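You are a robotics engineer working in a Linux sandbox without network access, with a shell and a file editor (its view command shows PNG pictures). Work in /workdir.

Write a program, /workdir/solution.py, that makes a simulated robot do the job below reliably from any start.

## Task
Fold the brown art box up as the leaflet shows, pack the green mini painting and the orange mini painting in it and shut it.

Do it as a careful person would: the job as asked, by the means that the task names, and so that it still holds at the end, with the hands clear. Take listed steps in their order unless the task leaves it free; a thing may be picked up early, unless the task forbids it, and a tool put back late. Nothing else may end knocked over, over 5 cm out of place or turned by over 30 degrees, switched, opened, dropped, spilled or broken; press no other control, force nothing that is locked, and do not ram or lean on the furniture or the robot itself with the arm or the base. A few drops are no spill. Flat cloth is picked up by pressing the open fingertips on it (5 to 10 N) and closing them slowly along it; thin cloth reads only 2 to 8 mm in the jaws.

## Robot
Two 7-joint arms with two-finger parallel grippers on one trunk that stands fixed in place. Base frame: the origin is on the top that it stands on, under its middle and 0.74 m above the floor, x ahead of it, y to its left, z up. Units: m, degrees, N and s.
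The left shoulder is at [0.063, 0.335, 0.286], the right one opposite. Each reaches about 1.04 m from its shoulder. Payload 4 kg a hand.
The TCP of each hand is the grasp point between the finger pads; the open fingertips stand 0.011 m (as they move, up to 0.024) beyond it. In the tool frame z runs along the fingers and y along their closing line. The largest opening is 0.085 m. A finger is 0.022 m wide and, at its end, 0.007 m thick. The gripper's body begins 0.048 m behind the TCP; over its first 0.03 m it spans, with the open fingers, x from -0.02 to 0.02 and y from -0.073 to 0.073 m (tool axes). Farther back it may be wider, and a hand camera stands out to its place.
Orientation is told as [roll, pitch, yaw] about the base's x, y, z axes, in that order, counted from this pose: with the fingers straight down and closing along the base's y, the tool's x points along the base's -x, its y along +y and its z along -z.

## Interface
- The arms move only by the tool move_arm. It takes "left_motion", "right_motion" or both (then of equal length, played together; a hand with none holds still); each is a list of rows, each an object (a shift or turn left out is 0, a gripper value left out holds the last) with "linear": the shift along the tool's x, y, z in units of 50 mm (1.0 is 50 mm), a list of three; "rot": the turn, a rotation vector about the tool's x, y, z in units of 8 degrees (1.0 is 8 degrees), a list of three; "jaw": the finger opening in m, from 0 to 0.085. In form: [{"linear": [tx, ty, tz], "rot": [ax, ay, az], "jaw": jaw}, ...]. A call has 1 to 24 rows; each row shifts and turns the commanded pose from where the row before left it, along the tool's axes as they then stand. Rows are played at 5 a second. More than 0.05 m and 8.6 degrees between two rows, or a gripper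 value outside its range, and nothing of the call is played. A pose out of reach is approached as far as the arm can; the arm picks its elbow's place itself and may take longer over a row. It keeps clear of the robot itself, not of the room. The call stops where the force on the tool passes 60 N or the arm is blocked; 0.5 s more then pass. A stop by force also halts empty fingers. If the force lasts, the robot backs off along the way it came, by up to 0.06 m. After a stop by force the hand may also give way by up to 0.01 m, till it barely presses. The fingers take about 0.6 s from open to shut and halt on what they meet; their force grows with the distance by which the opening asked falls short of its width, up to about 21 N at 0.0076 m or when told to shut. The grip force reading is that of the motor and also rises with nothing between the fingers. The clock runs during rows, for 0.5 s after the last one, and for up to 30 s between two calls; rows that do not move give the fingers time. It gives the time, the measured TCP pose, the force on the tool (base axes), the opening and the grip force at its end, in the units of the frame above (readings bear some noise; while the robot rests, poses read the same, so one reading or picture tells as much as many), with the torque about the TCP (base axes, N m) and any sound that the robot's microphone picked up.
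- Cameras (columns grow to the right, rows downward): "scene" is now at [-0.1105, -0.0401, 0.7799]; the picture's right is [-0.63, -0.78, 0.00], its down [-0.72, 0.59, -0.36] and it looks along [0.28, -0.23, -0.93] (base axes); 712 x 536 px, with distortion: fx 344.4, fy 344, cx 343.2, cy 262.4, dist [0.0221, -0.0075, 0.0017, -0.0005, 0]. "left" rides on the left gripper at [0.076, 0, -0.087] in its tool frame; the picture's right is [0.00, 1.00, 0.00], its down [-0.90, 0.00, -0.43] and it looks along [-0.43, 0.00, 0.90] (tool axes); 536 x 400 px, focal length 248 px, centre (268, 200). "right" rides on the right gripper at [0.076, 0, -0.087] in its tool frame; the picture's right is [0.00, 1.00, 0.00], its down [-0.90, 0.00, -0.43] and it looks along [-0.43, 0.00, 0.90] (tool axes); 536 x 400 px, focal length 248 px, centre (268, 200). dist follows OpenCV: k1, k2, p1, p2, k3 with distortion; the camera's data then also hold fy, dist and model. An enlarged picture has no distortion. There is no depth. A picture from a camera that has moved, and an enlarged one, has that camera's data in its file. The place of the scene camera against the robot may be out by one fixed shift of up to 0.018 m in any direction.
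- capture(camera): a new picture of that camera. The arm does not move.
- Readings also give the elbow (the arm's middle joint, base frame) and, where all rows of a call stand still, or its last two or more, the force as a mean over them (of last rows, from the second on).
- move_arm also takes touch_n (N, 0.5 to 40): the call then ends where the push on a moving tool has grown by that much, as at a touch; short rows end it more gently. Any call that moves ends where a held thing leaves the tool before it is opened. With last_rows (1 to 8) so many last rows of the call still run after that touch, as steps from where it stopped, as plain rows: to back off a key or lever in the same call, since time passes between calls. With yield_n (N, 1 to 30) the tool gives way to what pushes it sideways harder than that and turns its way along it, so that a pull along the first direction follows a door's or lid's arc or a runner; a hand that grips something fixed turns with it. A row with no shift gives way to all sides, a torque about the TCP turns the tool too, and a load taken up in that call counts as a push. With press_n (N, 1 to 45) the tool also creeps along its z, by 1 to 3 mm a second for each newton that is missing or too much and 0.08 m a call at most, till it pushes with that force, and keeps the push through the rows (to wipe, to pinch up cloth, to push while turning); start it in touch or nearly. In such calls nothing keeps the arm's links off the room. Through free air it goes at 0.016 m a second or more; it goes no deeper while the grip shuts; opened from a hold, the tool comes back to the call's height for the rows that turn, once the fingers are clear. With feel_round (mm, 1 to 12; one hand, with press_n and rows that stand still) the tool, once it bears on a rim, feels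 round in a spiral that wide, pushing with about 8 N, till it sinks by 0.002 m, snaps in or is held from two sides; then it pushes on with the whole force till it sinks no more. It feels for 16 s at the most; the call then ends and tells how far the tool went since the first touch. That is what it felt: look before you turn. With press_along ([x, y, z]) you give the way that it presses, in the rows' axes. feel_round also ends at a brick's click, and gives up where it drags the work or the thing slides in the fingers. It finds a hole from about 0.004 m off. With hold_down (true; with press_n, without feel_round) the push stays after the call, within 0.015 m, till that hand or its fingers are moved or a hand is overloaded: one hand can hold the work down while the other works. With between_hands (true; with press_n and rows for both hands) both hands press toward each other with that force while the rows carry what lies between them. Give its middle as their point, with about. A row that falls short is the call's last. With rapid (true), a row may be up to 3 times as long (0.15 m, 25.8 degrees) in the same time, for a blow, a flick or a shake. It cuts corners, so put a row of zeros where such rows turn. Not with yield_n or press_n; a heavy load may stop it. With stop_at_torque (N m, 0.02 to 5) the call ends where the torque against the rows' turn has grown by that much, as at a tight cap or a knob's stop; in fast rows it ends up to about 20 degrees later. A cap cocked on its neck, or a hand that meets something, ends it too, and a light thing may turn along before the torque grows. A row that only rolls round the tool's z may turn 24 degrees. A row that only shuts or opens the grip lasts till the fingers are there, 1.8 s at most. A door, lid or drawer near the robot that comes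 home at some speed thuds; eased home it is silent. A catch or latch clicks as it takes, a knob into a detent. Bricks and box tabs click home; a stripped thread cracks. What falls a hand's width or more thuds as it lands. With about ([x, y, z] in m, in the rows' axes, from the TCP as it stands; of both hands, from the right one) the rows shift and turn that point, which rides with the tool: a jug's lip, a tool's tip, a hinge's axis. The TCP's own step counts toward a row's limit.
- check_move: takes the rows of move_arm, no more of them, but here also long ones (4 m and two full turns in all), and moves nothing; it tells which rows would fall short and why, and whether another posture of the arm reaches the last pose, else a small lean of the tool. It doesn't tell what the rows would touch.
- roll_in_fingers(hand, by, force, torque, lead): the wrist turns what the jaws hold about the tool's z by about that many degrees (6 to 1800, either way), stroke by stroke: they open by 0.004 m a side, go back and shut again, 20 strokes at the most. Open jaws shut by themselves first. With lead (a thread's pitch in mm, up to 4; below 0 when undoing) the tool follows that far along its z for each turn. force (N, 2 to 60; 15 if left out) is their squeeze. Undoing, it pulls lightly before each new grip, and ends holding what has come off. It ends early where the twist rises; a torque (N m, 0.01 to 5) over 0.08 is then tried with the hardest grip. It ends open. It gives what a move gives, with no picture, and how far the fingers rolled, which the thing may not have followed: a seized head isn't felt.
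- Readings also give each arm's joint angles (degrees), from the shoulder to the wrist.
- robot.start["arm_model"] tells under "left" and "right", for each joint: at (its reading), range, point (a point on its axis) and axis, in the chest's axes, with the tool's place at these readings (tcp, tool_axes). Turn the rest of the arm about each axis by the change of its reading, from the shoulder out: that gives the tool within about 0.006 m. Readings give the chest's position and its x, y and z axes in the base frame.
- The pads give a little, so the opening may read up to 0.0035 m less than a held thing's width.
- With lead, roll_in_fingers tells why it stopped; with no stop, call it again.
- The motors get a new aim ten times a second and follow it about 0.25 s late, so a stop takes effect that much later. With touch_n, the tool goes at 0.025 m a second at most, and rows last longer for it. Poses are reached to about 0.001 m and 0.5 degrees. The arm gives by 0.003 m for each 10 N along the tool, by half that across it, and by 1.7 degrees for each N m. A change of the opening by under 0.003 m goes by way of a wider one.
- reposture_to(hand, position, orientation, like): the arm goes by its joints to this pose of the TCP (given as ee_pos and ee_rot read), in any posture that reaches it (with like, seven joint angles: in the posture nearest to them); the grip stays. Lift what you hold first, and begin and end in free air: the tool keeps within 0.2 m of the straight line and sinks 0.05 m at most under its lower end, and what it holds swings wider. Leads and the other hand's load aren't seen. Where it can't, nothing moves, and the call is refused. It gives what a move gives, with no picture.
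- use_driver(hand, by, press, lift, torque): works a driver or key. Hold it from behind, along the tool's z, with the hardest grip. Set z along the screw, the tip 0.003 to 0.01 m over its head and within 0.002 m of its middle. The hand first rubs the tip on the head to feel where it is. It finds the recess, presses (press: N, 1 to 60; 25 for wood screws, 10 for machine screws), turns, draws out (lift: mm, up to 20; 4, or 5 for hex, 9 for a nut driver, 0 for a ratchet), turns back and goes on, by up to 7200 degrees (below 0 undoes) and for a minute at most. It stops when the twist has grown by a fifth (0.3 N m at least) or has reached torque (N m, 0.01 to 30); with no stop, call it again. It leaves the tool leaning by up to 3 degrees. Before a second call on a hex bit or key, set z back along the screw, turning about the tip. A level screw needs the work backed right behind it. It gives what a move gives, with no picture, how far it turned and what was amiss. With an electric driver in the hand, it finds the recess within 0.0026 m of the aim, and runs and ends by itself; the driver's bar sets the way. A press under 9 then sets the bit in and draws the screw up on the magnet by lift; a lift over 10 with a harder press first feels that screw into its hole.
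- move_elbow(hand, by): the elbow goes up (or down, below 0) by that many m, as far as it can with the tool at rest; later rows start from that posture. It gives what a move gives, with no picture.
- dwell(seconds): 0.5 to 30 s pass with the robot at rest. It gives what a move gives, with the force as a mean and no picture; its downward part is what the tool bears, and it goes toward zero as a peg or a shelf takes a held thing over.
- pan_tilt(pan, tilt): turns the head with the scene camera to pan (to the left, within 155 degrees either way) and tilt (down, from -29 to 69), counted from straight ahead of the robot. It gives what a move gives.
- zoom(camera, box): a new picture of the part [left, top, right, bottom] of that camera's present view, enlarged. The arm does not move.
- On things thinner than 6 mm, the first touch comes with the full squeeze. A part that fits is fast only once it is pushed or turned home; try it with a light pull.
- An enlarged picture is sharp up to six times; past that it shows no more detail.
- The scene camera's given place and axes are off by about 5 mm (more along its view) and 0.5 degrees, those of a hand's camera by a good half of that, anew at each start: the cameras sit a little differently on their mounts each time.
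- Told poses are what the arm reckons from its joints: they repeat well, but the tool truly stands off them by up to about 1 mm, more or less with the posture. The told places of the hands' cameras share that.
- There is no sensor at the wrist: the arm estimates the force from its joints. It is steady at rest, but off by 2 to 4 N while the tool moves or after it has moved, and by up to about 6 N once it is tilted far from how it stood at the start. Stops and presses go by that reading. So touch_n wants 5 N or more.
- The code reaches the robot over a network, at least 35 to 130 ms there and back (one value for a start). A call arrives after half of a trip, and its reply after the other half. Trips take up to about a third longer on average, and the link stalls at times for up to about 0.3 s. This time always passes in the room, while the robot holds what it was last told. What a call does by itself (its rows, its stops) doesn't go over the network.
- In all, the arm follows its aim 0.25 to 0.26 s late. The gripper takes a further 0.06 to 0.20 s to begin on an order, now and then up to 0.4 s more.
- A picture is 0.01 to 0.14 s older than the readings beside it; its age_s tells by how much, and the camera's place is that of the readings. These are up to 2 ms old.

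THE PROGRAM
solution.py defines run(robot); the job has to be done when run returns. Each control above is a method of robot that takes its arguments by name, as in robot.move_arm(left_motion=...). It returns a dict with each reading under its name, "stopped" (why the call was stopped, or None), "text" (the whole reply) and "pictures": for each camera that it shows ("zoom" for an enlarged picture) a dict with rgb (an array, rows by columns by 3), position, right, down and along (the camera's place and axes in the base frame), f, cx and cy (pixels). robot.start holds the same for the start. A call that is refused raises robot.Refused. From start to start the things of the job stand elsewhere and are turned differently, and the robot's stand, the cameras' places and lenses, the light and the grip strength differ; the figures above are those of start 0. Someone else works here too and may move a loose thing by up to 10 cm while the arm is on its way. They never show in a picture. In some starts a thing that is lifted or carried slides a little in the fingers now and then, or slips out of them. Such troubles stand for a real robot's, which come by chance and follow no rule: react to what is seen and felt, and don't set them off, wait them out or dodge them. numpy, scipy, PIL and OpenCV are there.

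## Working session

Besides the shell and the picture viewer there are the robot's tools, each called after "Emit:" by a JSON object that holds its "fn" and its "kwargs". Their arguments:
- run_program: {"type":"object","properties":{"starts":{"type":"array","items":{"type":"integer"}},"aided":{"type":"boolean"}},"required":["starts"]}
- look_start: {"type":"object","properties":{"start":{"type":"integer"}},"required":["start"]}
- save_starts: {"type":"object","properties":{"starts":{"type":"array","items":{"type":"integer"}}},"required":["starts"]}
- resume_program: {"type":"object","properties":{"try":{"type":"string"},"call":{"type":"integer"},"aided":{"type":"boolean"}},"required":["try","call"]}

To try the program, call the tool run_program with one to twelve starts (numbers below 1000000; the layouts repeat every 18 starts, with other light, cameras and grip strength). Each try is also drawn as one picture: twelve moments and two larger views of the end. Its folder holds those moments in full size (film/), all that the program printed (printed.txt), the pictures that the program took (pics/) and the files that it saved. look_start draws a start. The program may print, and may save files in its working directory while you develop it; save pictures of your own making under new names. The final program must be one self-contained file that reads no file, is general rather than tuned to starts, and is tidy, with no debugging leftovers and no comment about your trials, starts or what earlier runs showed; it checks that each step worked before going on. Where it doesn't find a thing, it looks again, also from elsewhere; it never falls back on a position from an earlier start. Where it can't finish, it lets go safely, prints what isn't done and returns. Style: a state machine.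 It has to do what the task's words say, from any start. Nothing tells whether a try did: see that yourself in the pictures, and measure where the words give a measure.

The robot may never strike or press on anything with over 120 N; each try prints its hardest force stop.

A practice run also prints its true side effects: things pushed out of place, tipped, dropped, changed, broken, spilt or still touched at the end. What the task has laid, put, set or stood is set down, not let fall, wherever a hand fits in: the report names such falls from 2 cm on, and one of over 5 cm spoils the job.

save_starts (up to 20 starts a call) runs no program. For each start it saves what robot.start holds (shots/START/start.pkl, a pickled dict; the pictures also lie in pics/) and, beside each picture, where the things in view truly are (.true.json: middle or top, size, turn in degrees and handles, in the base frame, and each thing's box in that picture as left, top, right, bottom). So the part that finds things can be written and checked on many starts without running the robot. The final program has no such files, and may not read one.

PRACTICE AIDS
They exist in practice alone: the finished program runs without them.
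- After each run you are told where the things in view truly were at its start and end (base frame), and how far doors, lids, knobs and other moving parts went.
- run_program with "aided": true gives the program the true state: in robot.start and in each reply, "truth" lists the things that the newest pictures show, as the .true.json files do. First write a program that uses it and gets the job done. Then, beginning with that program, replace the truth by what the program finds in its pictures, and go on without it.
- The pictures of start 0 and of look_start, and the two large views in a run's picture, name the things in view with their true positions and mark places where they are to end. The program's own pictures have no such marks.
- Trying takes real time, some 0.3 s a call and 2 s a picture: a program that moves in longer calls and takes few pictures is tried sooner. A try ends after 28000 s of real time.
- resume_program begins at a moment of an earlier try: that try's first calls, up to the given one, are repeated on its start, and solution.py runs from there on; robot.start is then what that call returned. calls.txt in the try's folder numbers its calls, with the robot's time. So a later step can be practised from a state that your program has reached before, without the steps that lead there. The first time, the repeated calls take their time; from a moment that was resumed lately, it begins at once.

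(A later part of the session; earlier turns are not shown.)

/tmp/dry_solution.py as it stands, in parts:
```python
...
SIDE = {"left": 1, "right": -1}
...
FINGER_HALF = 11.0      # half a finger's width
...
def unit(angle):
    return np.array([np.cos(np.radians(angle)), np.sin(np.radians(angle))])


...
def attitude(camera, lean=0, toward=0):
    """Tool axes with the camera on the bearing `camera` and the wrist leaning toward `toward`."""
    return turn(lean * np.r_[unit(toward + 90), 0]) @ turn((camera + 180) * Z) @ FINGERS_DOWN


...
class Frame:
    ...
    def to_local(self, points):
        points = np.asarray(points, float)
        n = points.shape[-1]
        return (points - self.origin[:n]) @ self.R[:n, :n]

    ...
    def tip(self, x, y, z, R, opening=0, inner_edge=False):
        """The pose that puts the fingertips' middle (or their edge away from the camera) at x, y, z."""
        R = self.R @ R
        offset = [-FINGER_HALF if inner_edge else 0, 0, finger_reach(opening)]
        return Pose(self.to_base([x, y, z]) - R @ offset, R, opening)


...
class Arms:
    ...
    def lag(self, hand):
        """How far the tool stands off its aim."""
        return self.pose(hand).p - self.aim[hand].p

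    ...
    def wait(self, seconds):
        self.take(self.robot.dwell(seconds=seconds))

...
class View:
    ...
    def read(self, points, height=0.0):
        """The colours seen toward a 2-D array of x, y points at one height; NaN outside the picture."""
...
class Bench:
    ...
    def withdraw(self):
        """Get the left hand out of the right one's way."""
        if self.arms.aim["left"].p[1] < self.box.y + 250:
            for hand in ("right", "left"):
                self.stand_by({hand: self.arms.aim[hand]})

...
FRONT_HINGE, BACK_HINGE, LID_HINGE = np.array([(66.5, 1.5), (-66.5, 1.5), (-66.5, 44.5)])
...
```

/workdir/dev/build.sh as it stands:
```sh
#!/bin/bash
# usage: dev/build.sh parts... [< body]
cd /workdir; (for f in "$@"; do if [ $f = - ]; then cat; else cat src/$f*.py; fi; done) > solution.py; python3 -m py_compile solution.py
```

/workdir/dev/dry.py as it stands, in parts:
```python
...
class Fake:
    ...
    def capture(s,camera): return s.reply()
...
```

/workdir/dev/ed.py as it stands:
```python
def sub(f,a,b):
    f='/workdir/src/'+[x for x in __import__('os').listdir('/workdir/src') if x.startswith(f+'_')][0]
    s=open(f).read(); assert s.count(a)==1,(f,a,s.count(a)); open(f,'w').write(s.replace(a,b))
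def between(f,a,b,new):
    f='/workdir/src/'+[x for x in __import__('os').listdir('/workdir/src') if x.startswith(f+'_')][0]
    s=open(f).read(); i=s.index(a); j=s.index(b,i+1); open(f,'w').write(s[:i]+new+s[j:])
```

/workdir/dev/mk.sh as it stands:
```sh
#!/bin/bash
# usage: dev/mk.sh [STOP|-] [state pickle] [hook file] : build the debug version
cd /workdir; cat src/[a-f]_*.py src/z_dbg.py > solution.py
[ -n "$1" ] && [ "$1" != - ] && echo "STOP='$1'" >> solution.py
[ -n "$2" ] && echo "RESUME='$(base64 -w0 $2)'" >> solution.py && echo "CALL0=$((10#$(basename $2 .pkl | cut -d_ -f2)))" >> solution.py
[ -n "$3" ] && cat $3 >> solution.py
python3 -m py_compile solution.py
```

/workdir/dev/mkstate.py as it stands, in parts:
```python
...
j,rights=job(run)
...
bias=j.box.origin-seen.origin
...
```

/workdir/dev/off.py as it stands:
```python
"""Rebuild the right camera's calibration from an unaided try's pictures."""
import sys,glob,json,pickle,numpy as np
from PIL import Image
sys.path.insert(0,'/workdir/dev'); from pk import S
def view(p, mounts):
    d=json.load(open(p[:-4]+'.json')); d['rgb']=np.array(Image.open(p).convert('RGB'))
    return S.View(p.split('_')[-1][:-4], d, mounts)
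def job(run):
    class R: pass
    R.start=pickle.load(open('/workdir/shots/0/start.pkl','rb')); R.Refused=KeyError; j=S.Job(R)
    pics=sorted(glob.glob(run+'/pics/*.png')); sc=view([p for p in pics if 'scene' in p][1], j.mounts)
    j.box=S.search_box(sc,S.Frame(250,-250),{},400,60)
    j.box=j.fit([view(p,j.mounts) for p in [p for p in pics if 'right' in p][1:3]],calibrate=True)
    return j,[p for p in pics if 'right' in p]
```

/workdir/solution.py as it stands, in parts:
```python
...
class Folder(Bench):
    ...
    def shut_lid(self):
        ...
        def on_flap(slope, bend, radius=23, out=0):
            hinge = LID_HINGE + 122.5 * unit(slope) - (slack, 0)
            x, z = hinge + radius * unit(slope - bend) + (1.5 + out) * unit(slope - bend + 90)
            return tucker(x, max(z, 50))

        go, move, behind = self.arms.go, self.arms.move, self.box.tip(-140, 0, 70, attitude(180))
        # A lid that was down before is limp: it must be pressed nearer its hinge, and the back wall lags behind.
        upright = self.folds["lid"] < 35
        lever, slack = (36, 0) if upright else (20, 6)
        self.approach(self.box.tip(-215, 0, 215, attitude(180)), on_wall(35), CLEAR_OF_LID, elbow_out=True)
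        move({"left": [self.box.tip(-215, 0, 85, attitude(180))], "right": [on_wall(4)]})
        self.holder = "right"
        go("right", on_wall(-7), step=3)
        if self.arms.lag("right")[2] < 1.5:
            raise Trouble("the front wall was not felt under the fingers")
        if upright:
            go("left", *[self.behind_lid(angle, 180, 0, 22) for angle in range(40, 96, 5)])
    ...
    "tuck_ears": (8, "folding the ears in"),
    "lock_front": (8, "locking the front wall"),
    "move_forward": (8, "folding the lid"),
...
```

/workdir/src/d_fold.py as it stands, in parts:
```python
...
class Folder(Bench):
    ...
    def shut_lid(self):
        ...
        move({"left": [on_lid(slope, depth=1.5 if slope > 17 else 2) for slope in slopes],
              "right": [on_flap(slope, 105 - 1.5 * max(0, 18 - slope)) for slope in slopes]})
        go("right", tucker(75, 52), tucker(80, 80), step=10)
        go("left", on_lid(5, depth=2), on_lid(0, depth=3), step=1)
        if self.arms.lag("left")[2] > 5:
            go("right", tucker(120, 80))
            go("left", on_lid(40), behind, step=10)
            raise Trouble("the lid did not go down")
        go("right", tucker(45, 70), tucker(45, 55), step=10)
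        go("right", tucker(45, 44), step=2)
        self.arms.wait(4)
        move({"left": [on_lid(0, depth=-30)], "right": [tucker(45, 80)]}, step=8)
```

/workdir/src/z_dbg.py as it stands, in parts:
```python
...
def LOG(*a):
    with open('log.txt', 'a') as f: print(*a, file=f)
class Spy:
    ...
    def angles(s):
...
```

```bash
cd /workdir && python3 dev/mkstate.py runs/069_start130 376 413 && cat > dev/hook_376.py <<'E'
def HOOK(j, spy):
    def show(tag):
        r = spy.capture(camera='scene'); r = j.arms.readings
        LOG(tag, *[f"{h[0]} {j.box.to_local(np.array(r[h+'_ee_pos'])*1000+j.arms.bias[h])} F{np.array(r[h+'_wrist_force'])}" for h in SIDE], spy.angles())
    tucker = lambda x, z: j.box.tip(x, 0, z, attitude(0, 15), inner_edge=True)
    def on_lid(slope, radius=36, depth=0):
        x, z = LID_HINGE + radius * unit(slope) + (1.5 - depth) * unit(slope + 90)
        return j.box.tip(x - FINGER_HALF, 0, z, attitude(180))
    def on_flap(slope, bend, radius=23, out=0):
        hinge = LID_HINGE + 122.5 * unit(slope)
        x, z = hinge + radius * unit(slope - bend) + (1.5 + out) * unit(slope - bend + 90)
        return tucker(x, max(z, 50))
    go, move = j.arms.go, j.arms.move
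    j.arms.aim = {'left': on_lid(28, depth=1), 'right': tucker(95, 110)}
    show('start')
    go("right", on_flap(28, 50, 25, 5), on_flap(28, 60), step=10); show('60')
    go("right", *[on_flap(28, bend) for bend in range(65, 106, 5)]); show('105')
    for slopes in (range(27, 21, -1), range(21, 18, -1), range(18, 16, -1), range(16, 14, -1), range(14, 12, -1), range(12, 10, -1)):
        move({"left": [on_lid(slope, depth=1.5 if slope > 17 else 2) for slope in slopes],
              "right": [on_flap(slope, 105 - 1.5 * max(0, 18 - slope)) for slope in slopes]}); show(f'slope {slopes[-1]}')
        spy.capture(camera='right')
    go("right", tucker(75, 52), tucker(80, 80), step=10); show('away')
    go("left", on_lid(5, depth=2), on_lid(0, depth=3), step=1); show('down'); spy.capture(camera='right'); spy.capture(camera='left')
    LOG('lag', j.arms.lag('left'))
    raise _Stop
E
dev/mk.sh - dev/st130/state_0376.pkl dev/hook_376.py
```

```text
bias [2.78176436 0.49048255 0.        ] edge 409.0 {'scene': array([0., 0., 0., 0., 0., 0.]), 'left': array([-3.6368032 ,  0.61698255, -4.31608067, -0.07680496, -0.08470024,
        0.01872149]), 'right': array([ 0.77569437, -0.91832755,  2.67320609, -0.29868808, -0.06100166,
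        0.02141212])}
(317.8, -114.0) mm, -0.1 degrees
green True [ -6.9945219  -39.89547154   0.        ] -1.9999999999999996
orange True [-2.96449133 31.03429032  0.        ] -2.0
```

Emit:
{"fn": "resume_program", "kwargs": {"try": "069_start130", "call": 376, "aided": true}}

```text
start 130: the program ran to its end; ended at 744 s after 29 calls; force stops 0; side effects: art box lid is still touched; picture: runs/070_start130/film.png
truly, at the start (base frame, m): brown art box middle [0.243, -0.319, 0.002], turned 72.0 degrees; green mini painting middle [0.038, -0.551, 0.008], turned -78.0 degrees; brown art box inside top [0.242, -0.319, 0.003], turned 72.0 degrees; orange mini painting middle [0.253, -0.12, 0.008], turned -68.0 degrees; brown art box left front ear middle [0.299, -0.44, 0.002], turned to -0.0 degrees (shut 90.0, open 0.0); brown art box inner wall middle [0.375, -0.361, 0.002], turned to 0.0 degrees (shut 90.0, open 0.0); brown art box wall top middle [0.351, -0.354, 0.002], turned to -0.0 degrees (shut 90.0, open 0.0); brown art box right front ear middle [0.359, -0.254, 0.002], turned to -0.0 degrees (shut 90.0, open 0.0); brown art box front wall middle [0.327, -0.346, 0.002], turned to -0.0 degrees (shut 90.0, open 0.0); brown art box right side middle [0.274, -0.226, 0.002], turned to 0.0 degrees (shut 90.0, open 0.0); brown art box left side middle [0.213, -0.413, 0.002], turned to 0.0 degrees (shut 90.0, open 0.0); brown art box right back ear middle [0.19, -0.199, 0.002], turned to 0.0 degrees (shut 90.0, open 0.0); yellow t-shirt middle [0.244, 0.163, 0.022], its own corners (two of the hem, then the upper outer ends) [[0.294, 0.186, 0.003], [0.24, 0.157, 0.002], [0.212, 0.225, 0.001], [0.288, 0.048, 0.002]], the middle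 of its top edge [0.199, 0.128, 0.002], 22% lying open
truly, at the end (base frame, m): brown art box middle [0.317, -0.114, 0.001], turned 90.0 degrees; brown art box lid middle [0.31, -0.114, 0.062], turned to 73.0 degrees (shut 90.0, open 0.0); brown art box lid flap middle [0.372, -0.114, 0.062], turned to 94.5 degrees (shut 90.0, open 0.0); brown art box back wall middle [0.251, -0.114, 0.023], turned to 90.6 degrees (shut 90.0, open 0.0); brown art box wall top middle [0.381, -0.114, 0.045], turned to 82.9 degrees (shut 90.0, open 0.0); brown art box front wall middle [0.384, -0.114, 0.023], turned to 89.3 degrees (shut 90.0, open 0.0); brown art box left lid wing middle [0.317, -0.186, 0.047], turned to 89.5 degrees (shut 90.0, open 0.0); brown art box right lid wing middle [0.317, -0.043, 0.047], turned to 91.7 degrees (shut 90.0, open 0.0); brown art box left side middle [0.317, -0.191, 0.023], turned to 88.7 degrees (shut 90.0, open 0.0); brown art box right side middle [0.317, -0.037, 0.023], turned to 88.7 degrees (shut 90.0, open 0.0); yellow t-shirt middle [0.244, 0.163, 0.022], its own corners (two of the hem, then the upper outer ends) [[0.294, 0.186, 0.003], [0.24, 0.157, 0.002], [0.212, 0.225, 0.001], [0.288, 0.048, 0.002]], the middle of its top edge [0.199, 0.128, 0.002], 22% lying open
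truly, parts that move: brown art box left front ear turns from 90 (shut) to 0 (open) degrees: -0 at the start, -45.7 to 151.6 on the way, 89.5 at the end; brown art box inner wall turns from 90 (shut) to 0 (open) degrees: 0 at the start, 0 to 109.8 on the way, 96.1 at the end; brown art box wall top turns from 90 (shut) to 0 (open) degrees: -0 at the start, -0 to 98.7 on the way, 82.9 at the end; brown art box right front ear turns from 90 (shut) to 0 (open) degrees: -0 at the start, -44 to 155.3 on the way, 89.5 at the end; brown art box front wall turns from 90 (shut) to 0 (open) degrees: -0 at the start, -0 to 90.7 on the way, 89.3 at the end; brown art box right side turns from 90 (shut) to 0 (open) degrees: 0 at the start, 0 to 150.5 on the way, 88.7 at the end; brown art box left side turns from 90 (shut) to 0 (open) degrees: 0 at the start, 0 to 150.9 on the way, 88.7 at the end; brown art box right back ear turns from 90 (shut) to 0 (open) degrees: 0 at the start, -44 to 154.1 on the way, 90.2 at the end
stopped at None
```

```bash
cd /workdir && cp dev/solution_069.py solution.py; cat runs/070_start130/log.txt | sed 's/fw=89 //;s/rs=89 //;s/ls=89 //' | cut -c1-230
```

```text
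start l [-45.5  -0.3  86. ] F[-1.   0.3  3. ] r [112.8  -0.3 130.3] F[ 0.3 -0.1 -0.3] bw=91 iw=96 rfe=90 l=62 lf=59 lfe=90 wt=83 box 316,-113,0 t0 o(314,-84,11,0,t0)
60 l [-45.6  -0.2  86. ] F[-0.8  0.3  2.7] r [ 79.6   0.2 110.8] F[ 0.8 -0.1  0.8] bw=91 iw=96 rfe=90 l=62 lf=59 lfe=90 wt=83 box 316,-113,0 t0 o(314,-84,11,0,t0)
105 l [-46.3  -0.2  86. ] F[-2.7  1.6  2.9] r [ 66.9   0.2 100.8] F[2.9 0.6 0.1] bw=89 iw=96 rfe=90 l=63 lfe=90 wt=83 box 316,-113,0 t0 o(314,-84,11,0,t0)
slope 22 l [-44.1  -0.4  82.7] F[-4.1  1.7  4.8] r [70.4  0.4 88.3] F[ 2.9 -1.2  0.5] bw=91 iw=96 rfe=90 l=68 lfe=90 wt=83 box 316,-113,0 t0 o(314,-84,11,0,t0)
slope 19 l [-43.2  -0.3  81.1] F[-3.6  2.6  5.5] r [71.3 -0.  82.1] F[3.5 0.  1.2] bw=91 iw=96 rfe=90 rlw=90 l=70 lf=97 lfe=90 llw=92 wt=83 box 316,-113,0 t0 g(311,-155,11,0,t0) o(314,-84,11,0,t0)
slope 17 l [-42.7  -0.4  79.6] F[-3.9  2.2  6.6] r [72.3  0.4 77.1] F[ 3.8 -0.6  0.8] bw=91 iw=96 rfe=90 rlw=90 l=73 lf=97 lfe=90 llw=92 wt=83 box 316,-113,0 t0 g(311,-155,11,0,t0) o(314,-84,11,0,t0)
slope 15 l [-42.7  -0.4  79.4] F[-3.9  3.   7.8] r [73.3  0.6 74.3] F[ 2.4 -0.5  2.1] bw=91 iw=96 rfe=90 rlw=90 l=73 lf=96 lfe=90 llw=92 wt=83 box 316,-113,0 t0 o(314,-84,11,0,t0)
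slope 13 l [-42.5  -0.5  79.3] F[-6.1  3.4 10.9] r [74.4 -0.1 70.9] F[ 1.1 -0.4  1.8] bw=91 iw=96 rfe=90 rlw=90 l=73 lf=95 lfe=90 llw=92 wt=83 box 316,-114,0 t0 o(314,-84,11,0,t0)
slope 11 l [-42.4  -0.5  79.3] F[-5.   2.8 12.2] r [75.6  0.3 70.9] F[ 0.3 -0.2  0.9] bw=91 iw=96 rfe=90 rlw=90 l=73 lf=94 lfe=90 llw=92 wt=83 box 316,-114,0 t0 o(314,-84,11,0,t0)
away l [-42.2  -0.6  79.3] F[-4.6  2.7 12.1] r [ 97.8  -0.2 100.3] F[ 0.4 -0.4 -1.7] bw=91 iw=96 rfe=90 rlw=90 l=73 lf=94 lfe=90 llw=92 wt=83 box 317,-114,0 t0 o(314,-84,11,0,t0)
down l [-41.9  -0.8  78.9] F[-7.6  6.2 24.8] r [ 97.9  -0.3 100.5] F[ 0.7 -0.1 -1.3] bw=91 iw=96 rfe=90 rlw=90 l=73 lf=94 lfe=90 llw=92 wt=83 box 317,-114,0 t0 o(315,-84,11,0,t0)
lag [-0.4 -0.8 11.9]
end t 744
```

```bash
cd /workdir && python3 - <<'E'
s=open('dev/hook_376.py').read()
s=s.replace("hinge = LID_HINGE + 122.5 * unit(slope)\n","hinge = LID_HINGE + 122.5 * unit(slope) - (2, 0)\n")
s=s.replace("        spy.capture(camera='right')\n","")
s=s.replace("""    raise _Stop""","""    go("right", tucker(45, 70), tucker(45, 55), step=10)
    go("right", tucker(45, 44), step=2)
    j.arms.wait(4); show('pressed')
    move({"left": [on_lid(0, depth=-30)], "right": [tucker(45, 80)]}, step=8); show('off')
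    j.withdraw(); j.arms.wait(30); show('30 s')
    raise _Stop""")
open('dev/hook_376b.py','w').write(s)
E
dev/mk.sh - dev/st130/state_0376.pkl dev/hook_376b.py
```

```text
(no output)
```

Emit:
{"fn": "resume_program", "kwargs": {"try": "069_start130", "call": 376, "aided": true}}

```text
start 130: the program ran to its end; ended at 789 s after 33 calls; force stops 0; side effects: none; picture: runs/071_start130/film.png
truly, at the start (base frame, m): brown art box middle [0.243, -0.319, 0.002], turned 72.0 degrees; green mini painting middle [0.038, -0.551, 0.008], turned -78.0 degrees; brown art box inside top [0.242, -0.319, 0.003], turned 72.0 degrees; orange mini painting middle [0.253, -0.12, 0.008], turned -68.0 degrees; brown art box left front ear middle [0.299, -0.44, 0.002], turned to -0.0 degrees (shut 90.0, open 0.0); brown art box inner wall middle [0.375, -0.361, 0.002], turned to 0.0 degrees (shut 90.0, open 0.0); brown art box wall top middle [0.351, -0.354, 0.002], turned to -0.0 degrees (shut 90.0, open 0.0); brown art box right front ear middle [0.359, -0.254, 0.002], turned to -0.0 degrees (shut 90.0, open 0.0); brown art box front wall middle [0.327, -0.346, 0.002], turned to -0.0 degrees (shut 90.0, open 0.0); brown art box right side middle [0.274, -0.226, 0.002], turned to 0.0 degrees (shut 90.0, open 0.0); brown art box left side middle [0.213, -0.413, 0.002], turned to 0.0 degrees (shut 90.0, open 0.0); brown art box right back ear middle [0.19, -0.199, 0.002], turned to 0.0 degrees (shut 90.0, open 0.0); yellow t-shirt middle [0.244, 0.163, 0.022], its own corners (two of the hem, then the upper outer ends) [[0.294, 0.186, 0.003], [0.24, 0.157, 0.002], [0.212, 0.225, 0.001], [0.288, 0.048, 0.002]], the middle of its top edge [0.199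, 0.128, 0.002], 22% lying open
truly, at the end (base frame, m): brown art box middle [0.316, -0.114, 0.002], turned 90.0 degrees; brown art box inside top [0.315, -0.114, 0.003], turned 90.0 degrees; yellow t-shirt middle [0.244, 0.163, 0.022], its own corners (two of the hem, then the upper outer ends) [[0.294, 0.186, 0.003], [0.24, 0.157, 0.002], [0.212, 0.225, 0.001], [0.288, 0.048, 0.002]], the middle of its top edge [0.199, 0.128, 0.002], 22% lying open; brown art box left side middle [0.316, -0.191, 0.023], turned to 89.0 degrees (shut 90.0, open 0.0); brown art box left lid wing middle [0.314, -0.186, 0.028], turned to 89.5 degrees (shut 90.0, open 0.0); brown art box right side middle [0.316, -0.037, 0.023], turned to 89.0 degrees (shut 90.0, open 0.0); brown art box right lid wing middle [0.313, -0.042, 0.028], turned to 91.7 degrees (shut 90.0, open 0.0); brown art box wall top middle [0.38, -0.114, 0.045], turned to 82.9 degrees (shut 90.0, open 0.0); brown art box lid flap middle [0.372, -0.114, 0.027], turned to 88.9 degrees (shut 90.0, open 0.0); brown art box front wall middle [0.383, -0.114, 0.023], turned to 89.3 degrees (shut 90.0, open 0.0); brown art box inner wall middle [0.376, -0.114, 0.024], turned to 96.1 degrees (shut 90.0, open 0.0); brown art box lid middle [0.311, -0.114, 0.044], turned to 91.0 degrees (shut 90.0, open 0.0); brown art box back wall middle [0.249, -0.114, 0.023], turned to 89.2 degrees (shut 90.0, open 0.0)
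truly, parts that move: brown art box left front ear turns from 90 (shut) to 0 (open) degrees: -0 at the start, -0 to -0 on the way, -0 at the end; brown art box inner wall turns from 90 (shut) to 0 (open) degrees: 0 at the start, 0 to 96.1 on the way, 96.1 at the end; brown art box wall top turns from 90 (shut) to 0 (open) degrees: -0 at the start, -0 to 82.9 on the way, 82.9 at the end; brown art box right front ear turns from 90 (shut) to 0 (open) degrees: -0 at the start, -0 to -0 on the way, -0 at the end; brown art box front wall turns from 90 (shut) to 0 (open) degrees: -0 at the start, -0 to 89.4 on the way, 89.3 at the end; brown art box right side turns from 90 (shut) to 0 (open) degrees: 0 at the start, 0 to 89 on the way, 89 at the end; brown art box left side turns from 90 (shut) to 0 (open) degrees: 0 at the start, 0 to 89 on the way, 89 at the end; brown art box right back ear turns from 90 (shut) to 0 (open) degrees: 0 at the start, 0 to 90.2 on the way, 89.8 at the end
stopped at None
```

```bash
cd /workdir && cp dev/solution_069.py solution.py; cat runs/071_start130/log.txt | sed 's/fw=89 //;s/rs=89 //;s/ls=89 //' | cut -c1-200
```

```text
start l [-45.5  -0.3  86. ] F[-1.   0.3  3. ] r [112.8  -0.3 130.3] F[ 0.3 -0.1 -0.3] bw=91 rbe=92 rlw=90 l=62 lf=59 lbe=90 llw=92 wt=83 box 316,-113,0 t0
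60 l [-45.6  -0.2  86. ] F[-1.   0.2  2.9] r [ 77.8  -0.1 111.5] F[ 1.3 -0.1  0.4] bw=91 rbe=92 rlw=90 l=62 lf=59 lbe=90 llw=92 wt=83 box 316,-113,0 t0
105 l [-46.2  -0.3  85.6] F[-3.3  1.6  2.1] r [ 65.1  -0.1 100.7] F[3.4 0.4 0.1] bw=89 rbe=92 rlw=90 l=64 lf=100 lbe=90 llw=92 wt=83 box 316,-113,0 t0
slope 22 l [-44.1  -0.2  82. ] F[-3.8  2.3  4.4] r [68.1  0.2 87.9] F[ 3.6 -0.6  0.8] bw=90 rbe=92 rlw=90 l=69 lf=101 lbe=90 llw=92 wt=83 box 316,-113,0 t0
slope 19 l [-42.9  -0.2  80.5] F[-3.8  3.4  4.6] r [69.6  0.5 81.2] F[3.4 0.  1.5] bw=90 rbe=92 rlw=90 l=72 lf=101 lbe=90 llw=92 wt=83 box 316,-113,0 t0
slope 17 l [-42.8  -0.1  79.4] F[-3.4  3.1  5.1] r [70.1  0.4 77.5] F[ 4.7 -0.3  1.1] bw=90 rbe=92 rlw=90 l=74 lf=101 lbe=90 llw=92 wt=83 box 316,-113,0 t0
slope 15 l [-42.2  -0.4  78.1] F[-3.7  1.9  5.2] r [71.5 -0.  73. ] F[3.3 0.8 1.1] bw=91 rbe=92 rlw=90 l=76 lf=98 lbe=90 llw=92 wt=83 box 316,-114,0 t0
slope 13 l [-42.   -0.5  77.3] F[-3.9  2.2  6.5] r [72.6  0.3 70.5] F[2.  0.3 1.3] bw=90 rbe=92 rlw=90 l=77 lf=97 lbe=90 llw=92 wt=83 box 316,-114,0 t0
slope 11 l [-41.4  -0.6  75.6] F[-2.2  1.   5.8] r [73.6  0.3 70.4] F[0.6 0.5 1. ] bw=91 rbe=92 rlw=90 l=80 lf=97 lbe=90 llw=92 wt=83 box 316,-114,0 t0
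away l [-41.3  -0.6  75.6] F[-2.   0.9  5.5] r [ 98.1  -0.5 100.4] F[ 0.3 -0.2 -1.9] bw=91 rbe=92 rlw=90 l=80 lf=97 lbe=90 llw=92 wt=83 box 316,-114,0 t0
down l [-40.7  -0.7  69.8] F[-2.8  0.   6.4] r [ 98.   -0.3 100. ] F[ 0.5 -0.2 -1.3] bw=90 rbe=92 rlw=90 l=89 lf=91 lbe=90 llw=92 wt=83 box 316,-114,0 t0
lag [ 0.8 -0.7  2.8]
pressed l [-40.4  -0.7  69.6] F[-2.9  0.3  6. ] r [63.3  0.6 70.8] F[-2.7 -2.  17.9] bw=90 iw=96 rlw=90 l=90 lf=90 llw=92 wt=83 box 316,-114,0 t0
off l [-41.    0.1  99.4] F[-1.4 -0.7 -1.7] r [ 63.3   0.4 100.7] F[ 1.4 -0.4 -0.8] bw=89 iw=96 rlw=90 l=91 lf=89 llw=92 wt=83 box 316,-114,0 t0
30 s l [ 21.6 259.8 173.6] F[ 0.4 -0.1 -0.1] r [ 102.8 -199.4  174.1] F[-0.9 -1.1  0.3] bw=89 iw=96 rlw=90 l=91 lf=89 llw=92 wt=83 box 316,-114,0 t0
end t 789
```

```bash
cd /workdir && sed -n '/def astride_front/,/def slide/p' src/d_fold.py; grep -l "caught" runs/06[049]_*/printed.txt | while read f; do echo $f $(grep -c caught $f); done
```

```text
    def astride_front(self, z, opening, box=None):
        return (box or self.box).tip(WALL_MIDDLE, 0, z, attitude(-90), opening)

    def gather_front(self):
        """Take the curled front wall and inner wall between the jaws and shut them on each other."""
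        def outer_tip_at(x, z, lean, opening):
            x, z = (x, z) - opening / 2 * unit(-lean)
            return self.box.tip(x, 0, z, attitude(-90, lean), opening)

        self.approach(self.on_card(self.back_hold(), 60), outer_tip_at(135, 45, 45, 85), 130)
        self.press(self.back_hold(), 32)
        self.arms.go("right", outer_tip_at(105, 18, 45, 85))
        self.arms.go("right", outer_tip_at(80, 30, 47, 85), outer_tip_at(68.3, 40, 47, 85), step=10)
        # Small steps keep the outer finger on the wall, and so the inner one over the edge, if the jaws are late.
        for opening in range(60, 43, -4):
            self.arms.go("right", *[outer_tip_at(68.3, 40, 47, opening)] * 2)
        if self.arms.opening("right") > 47.5:
            self.arms.go("right", outer_tip_at(68.3, 40, 47, 85), outer_tip_at(105, 30, 47, 85), step=10)
            raise Trouble("the inner wall's edge caught on a finger")
        for stage in GATHER:
            self.arms.go("right", *[outer_tip_at(68.3, *stage)] * 2, swing=4.5)
        for lean, opening, jaw in ROCK:
            pose = outer_tip_at(*(68, 45) - 26 * unit(90 - lean), lean, opening)._replace(jaw=jaw)
            self.arms.go("right", pose, pose, swing=3)
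        self.arms.go("right", self.astride_front(22, 30))

    def click_tabs(self):
        """Pinch the double wall and push it down, then push on its top."""
        self.arms.go("right", self.astride_front(22, 30))
        self.pinch_front()
        self.arms.go("right", self.astride_front(9, 9)._replace(jaw=0), step=1.5)
        self.arms.go("right", self.astride_front(22, 9)._replace(jaw=None))
        self.arms.go("right", self.astride_front(22, 25))
        self.arms.go("right", self.astride_front(60, 25))
        self.arms.go("right", self.box.tip(62, 0, 60, attitude(-90)))
        self.arms.go("right", self.box.tip(62, 0, 49, attitude(-90)))
        self.arms.go("right", self.box.tip(62, 0, 37, attitude(-90)), step=3)

    def pinch_front(self):
        self.arms.go("right", self.astride_front(22, 9)._replace(jaw=0))
        if not 6 < self.arms.opening("right") < 15:
            raise Trouble("the front wall was not felt between the fingers")

    def slide(self, goal):
runs/060_start109/printed.txt 1
runs/064_start114/printed.txt 1
runs/064_start116/printed.txt 1
runs/069_start118/printed.txt 2
runs/069_start131/printed.txt 1
```

```bash
cd /workdir && cat > /tmp/e.py <<'E'
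exec(open('/workdir/dev/ed.py').read())
sub('d','lever, slack = (36, 0) if upright else (20, 6)','lever, slack = (36, 2) if upright else (20, 6)')
sub('f','"lock_front": (8, ','"lock_front": (12, ')
E
python3 /tmp/e.py && dev/build.sh a_ b_ c_ d_ e_ f_ && cp solution.py dev/solution_072.py && cp -r src src_bak_072 && diff dev/solution_069.py solution.py; grep -n "truth\|open(\|pickle\|DEV" solution.py; sed -n 1,30p solution.py
```

```text
986c986
<         lever, slack = (36, 0) if upright else (20, 6)
---
>         lever, slack = (36, 2) if upright else (20, 6)
1517c1517
<     "lock_front": (8, "locking the front wall"),
---
>     "lock_front": (12, "locking the front wall"),
"""Fold the brown art box, pack the two mini paintings in it and shut it.

Lengths are in mm and angles in degrees; metres appear only where the robot is called.
The box frame sits in the middle of the box's floor, x toward the front wall and y to the left.
"""
from collections import Counter, namedtuple
from contextlib import suppress
from itertools import product

import cv2
import numpy as np
from scipy.optimize import least_squares
from scipy.spatial.transform import Rotation

# ---------------------------------------------------------------- geometry

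X, Y, Z = np.eye(3)
FINGERS_DOWN = np.diag([-1.0, 1.0, -1.0])
SIDE = {"left": 1, "right": -1}
OTHER = {"left": "right", "right": "left"}
SHOULDER = {hand: np.array([60.0, 330.0 * side]) for hand, side in SIDE.items()}
WRIST = 310.0           # from the TCP back to the wrist
FINGER_HALF = 11.0      # half a finger's width
SHUT_HALF = 7.3         # half the thickness of the two shut fingertips
GIVE = 1 / 3.0          # mm that an arm yields for each newton

Pose = namedtuple("Pose", "p R jaw", defaults=[None])


class Trouble(Exception):
```

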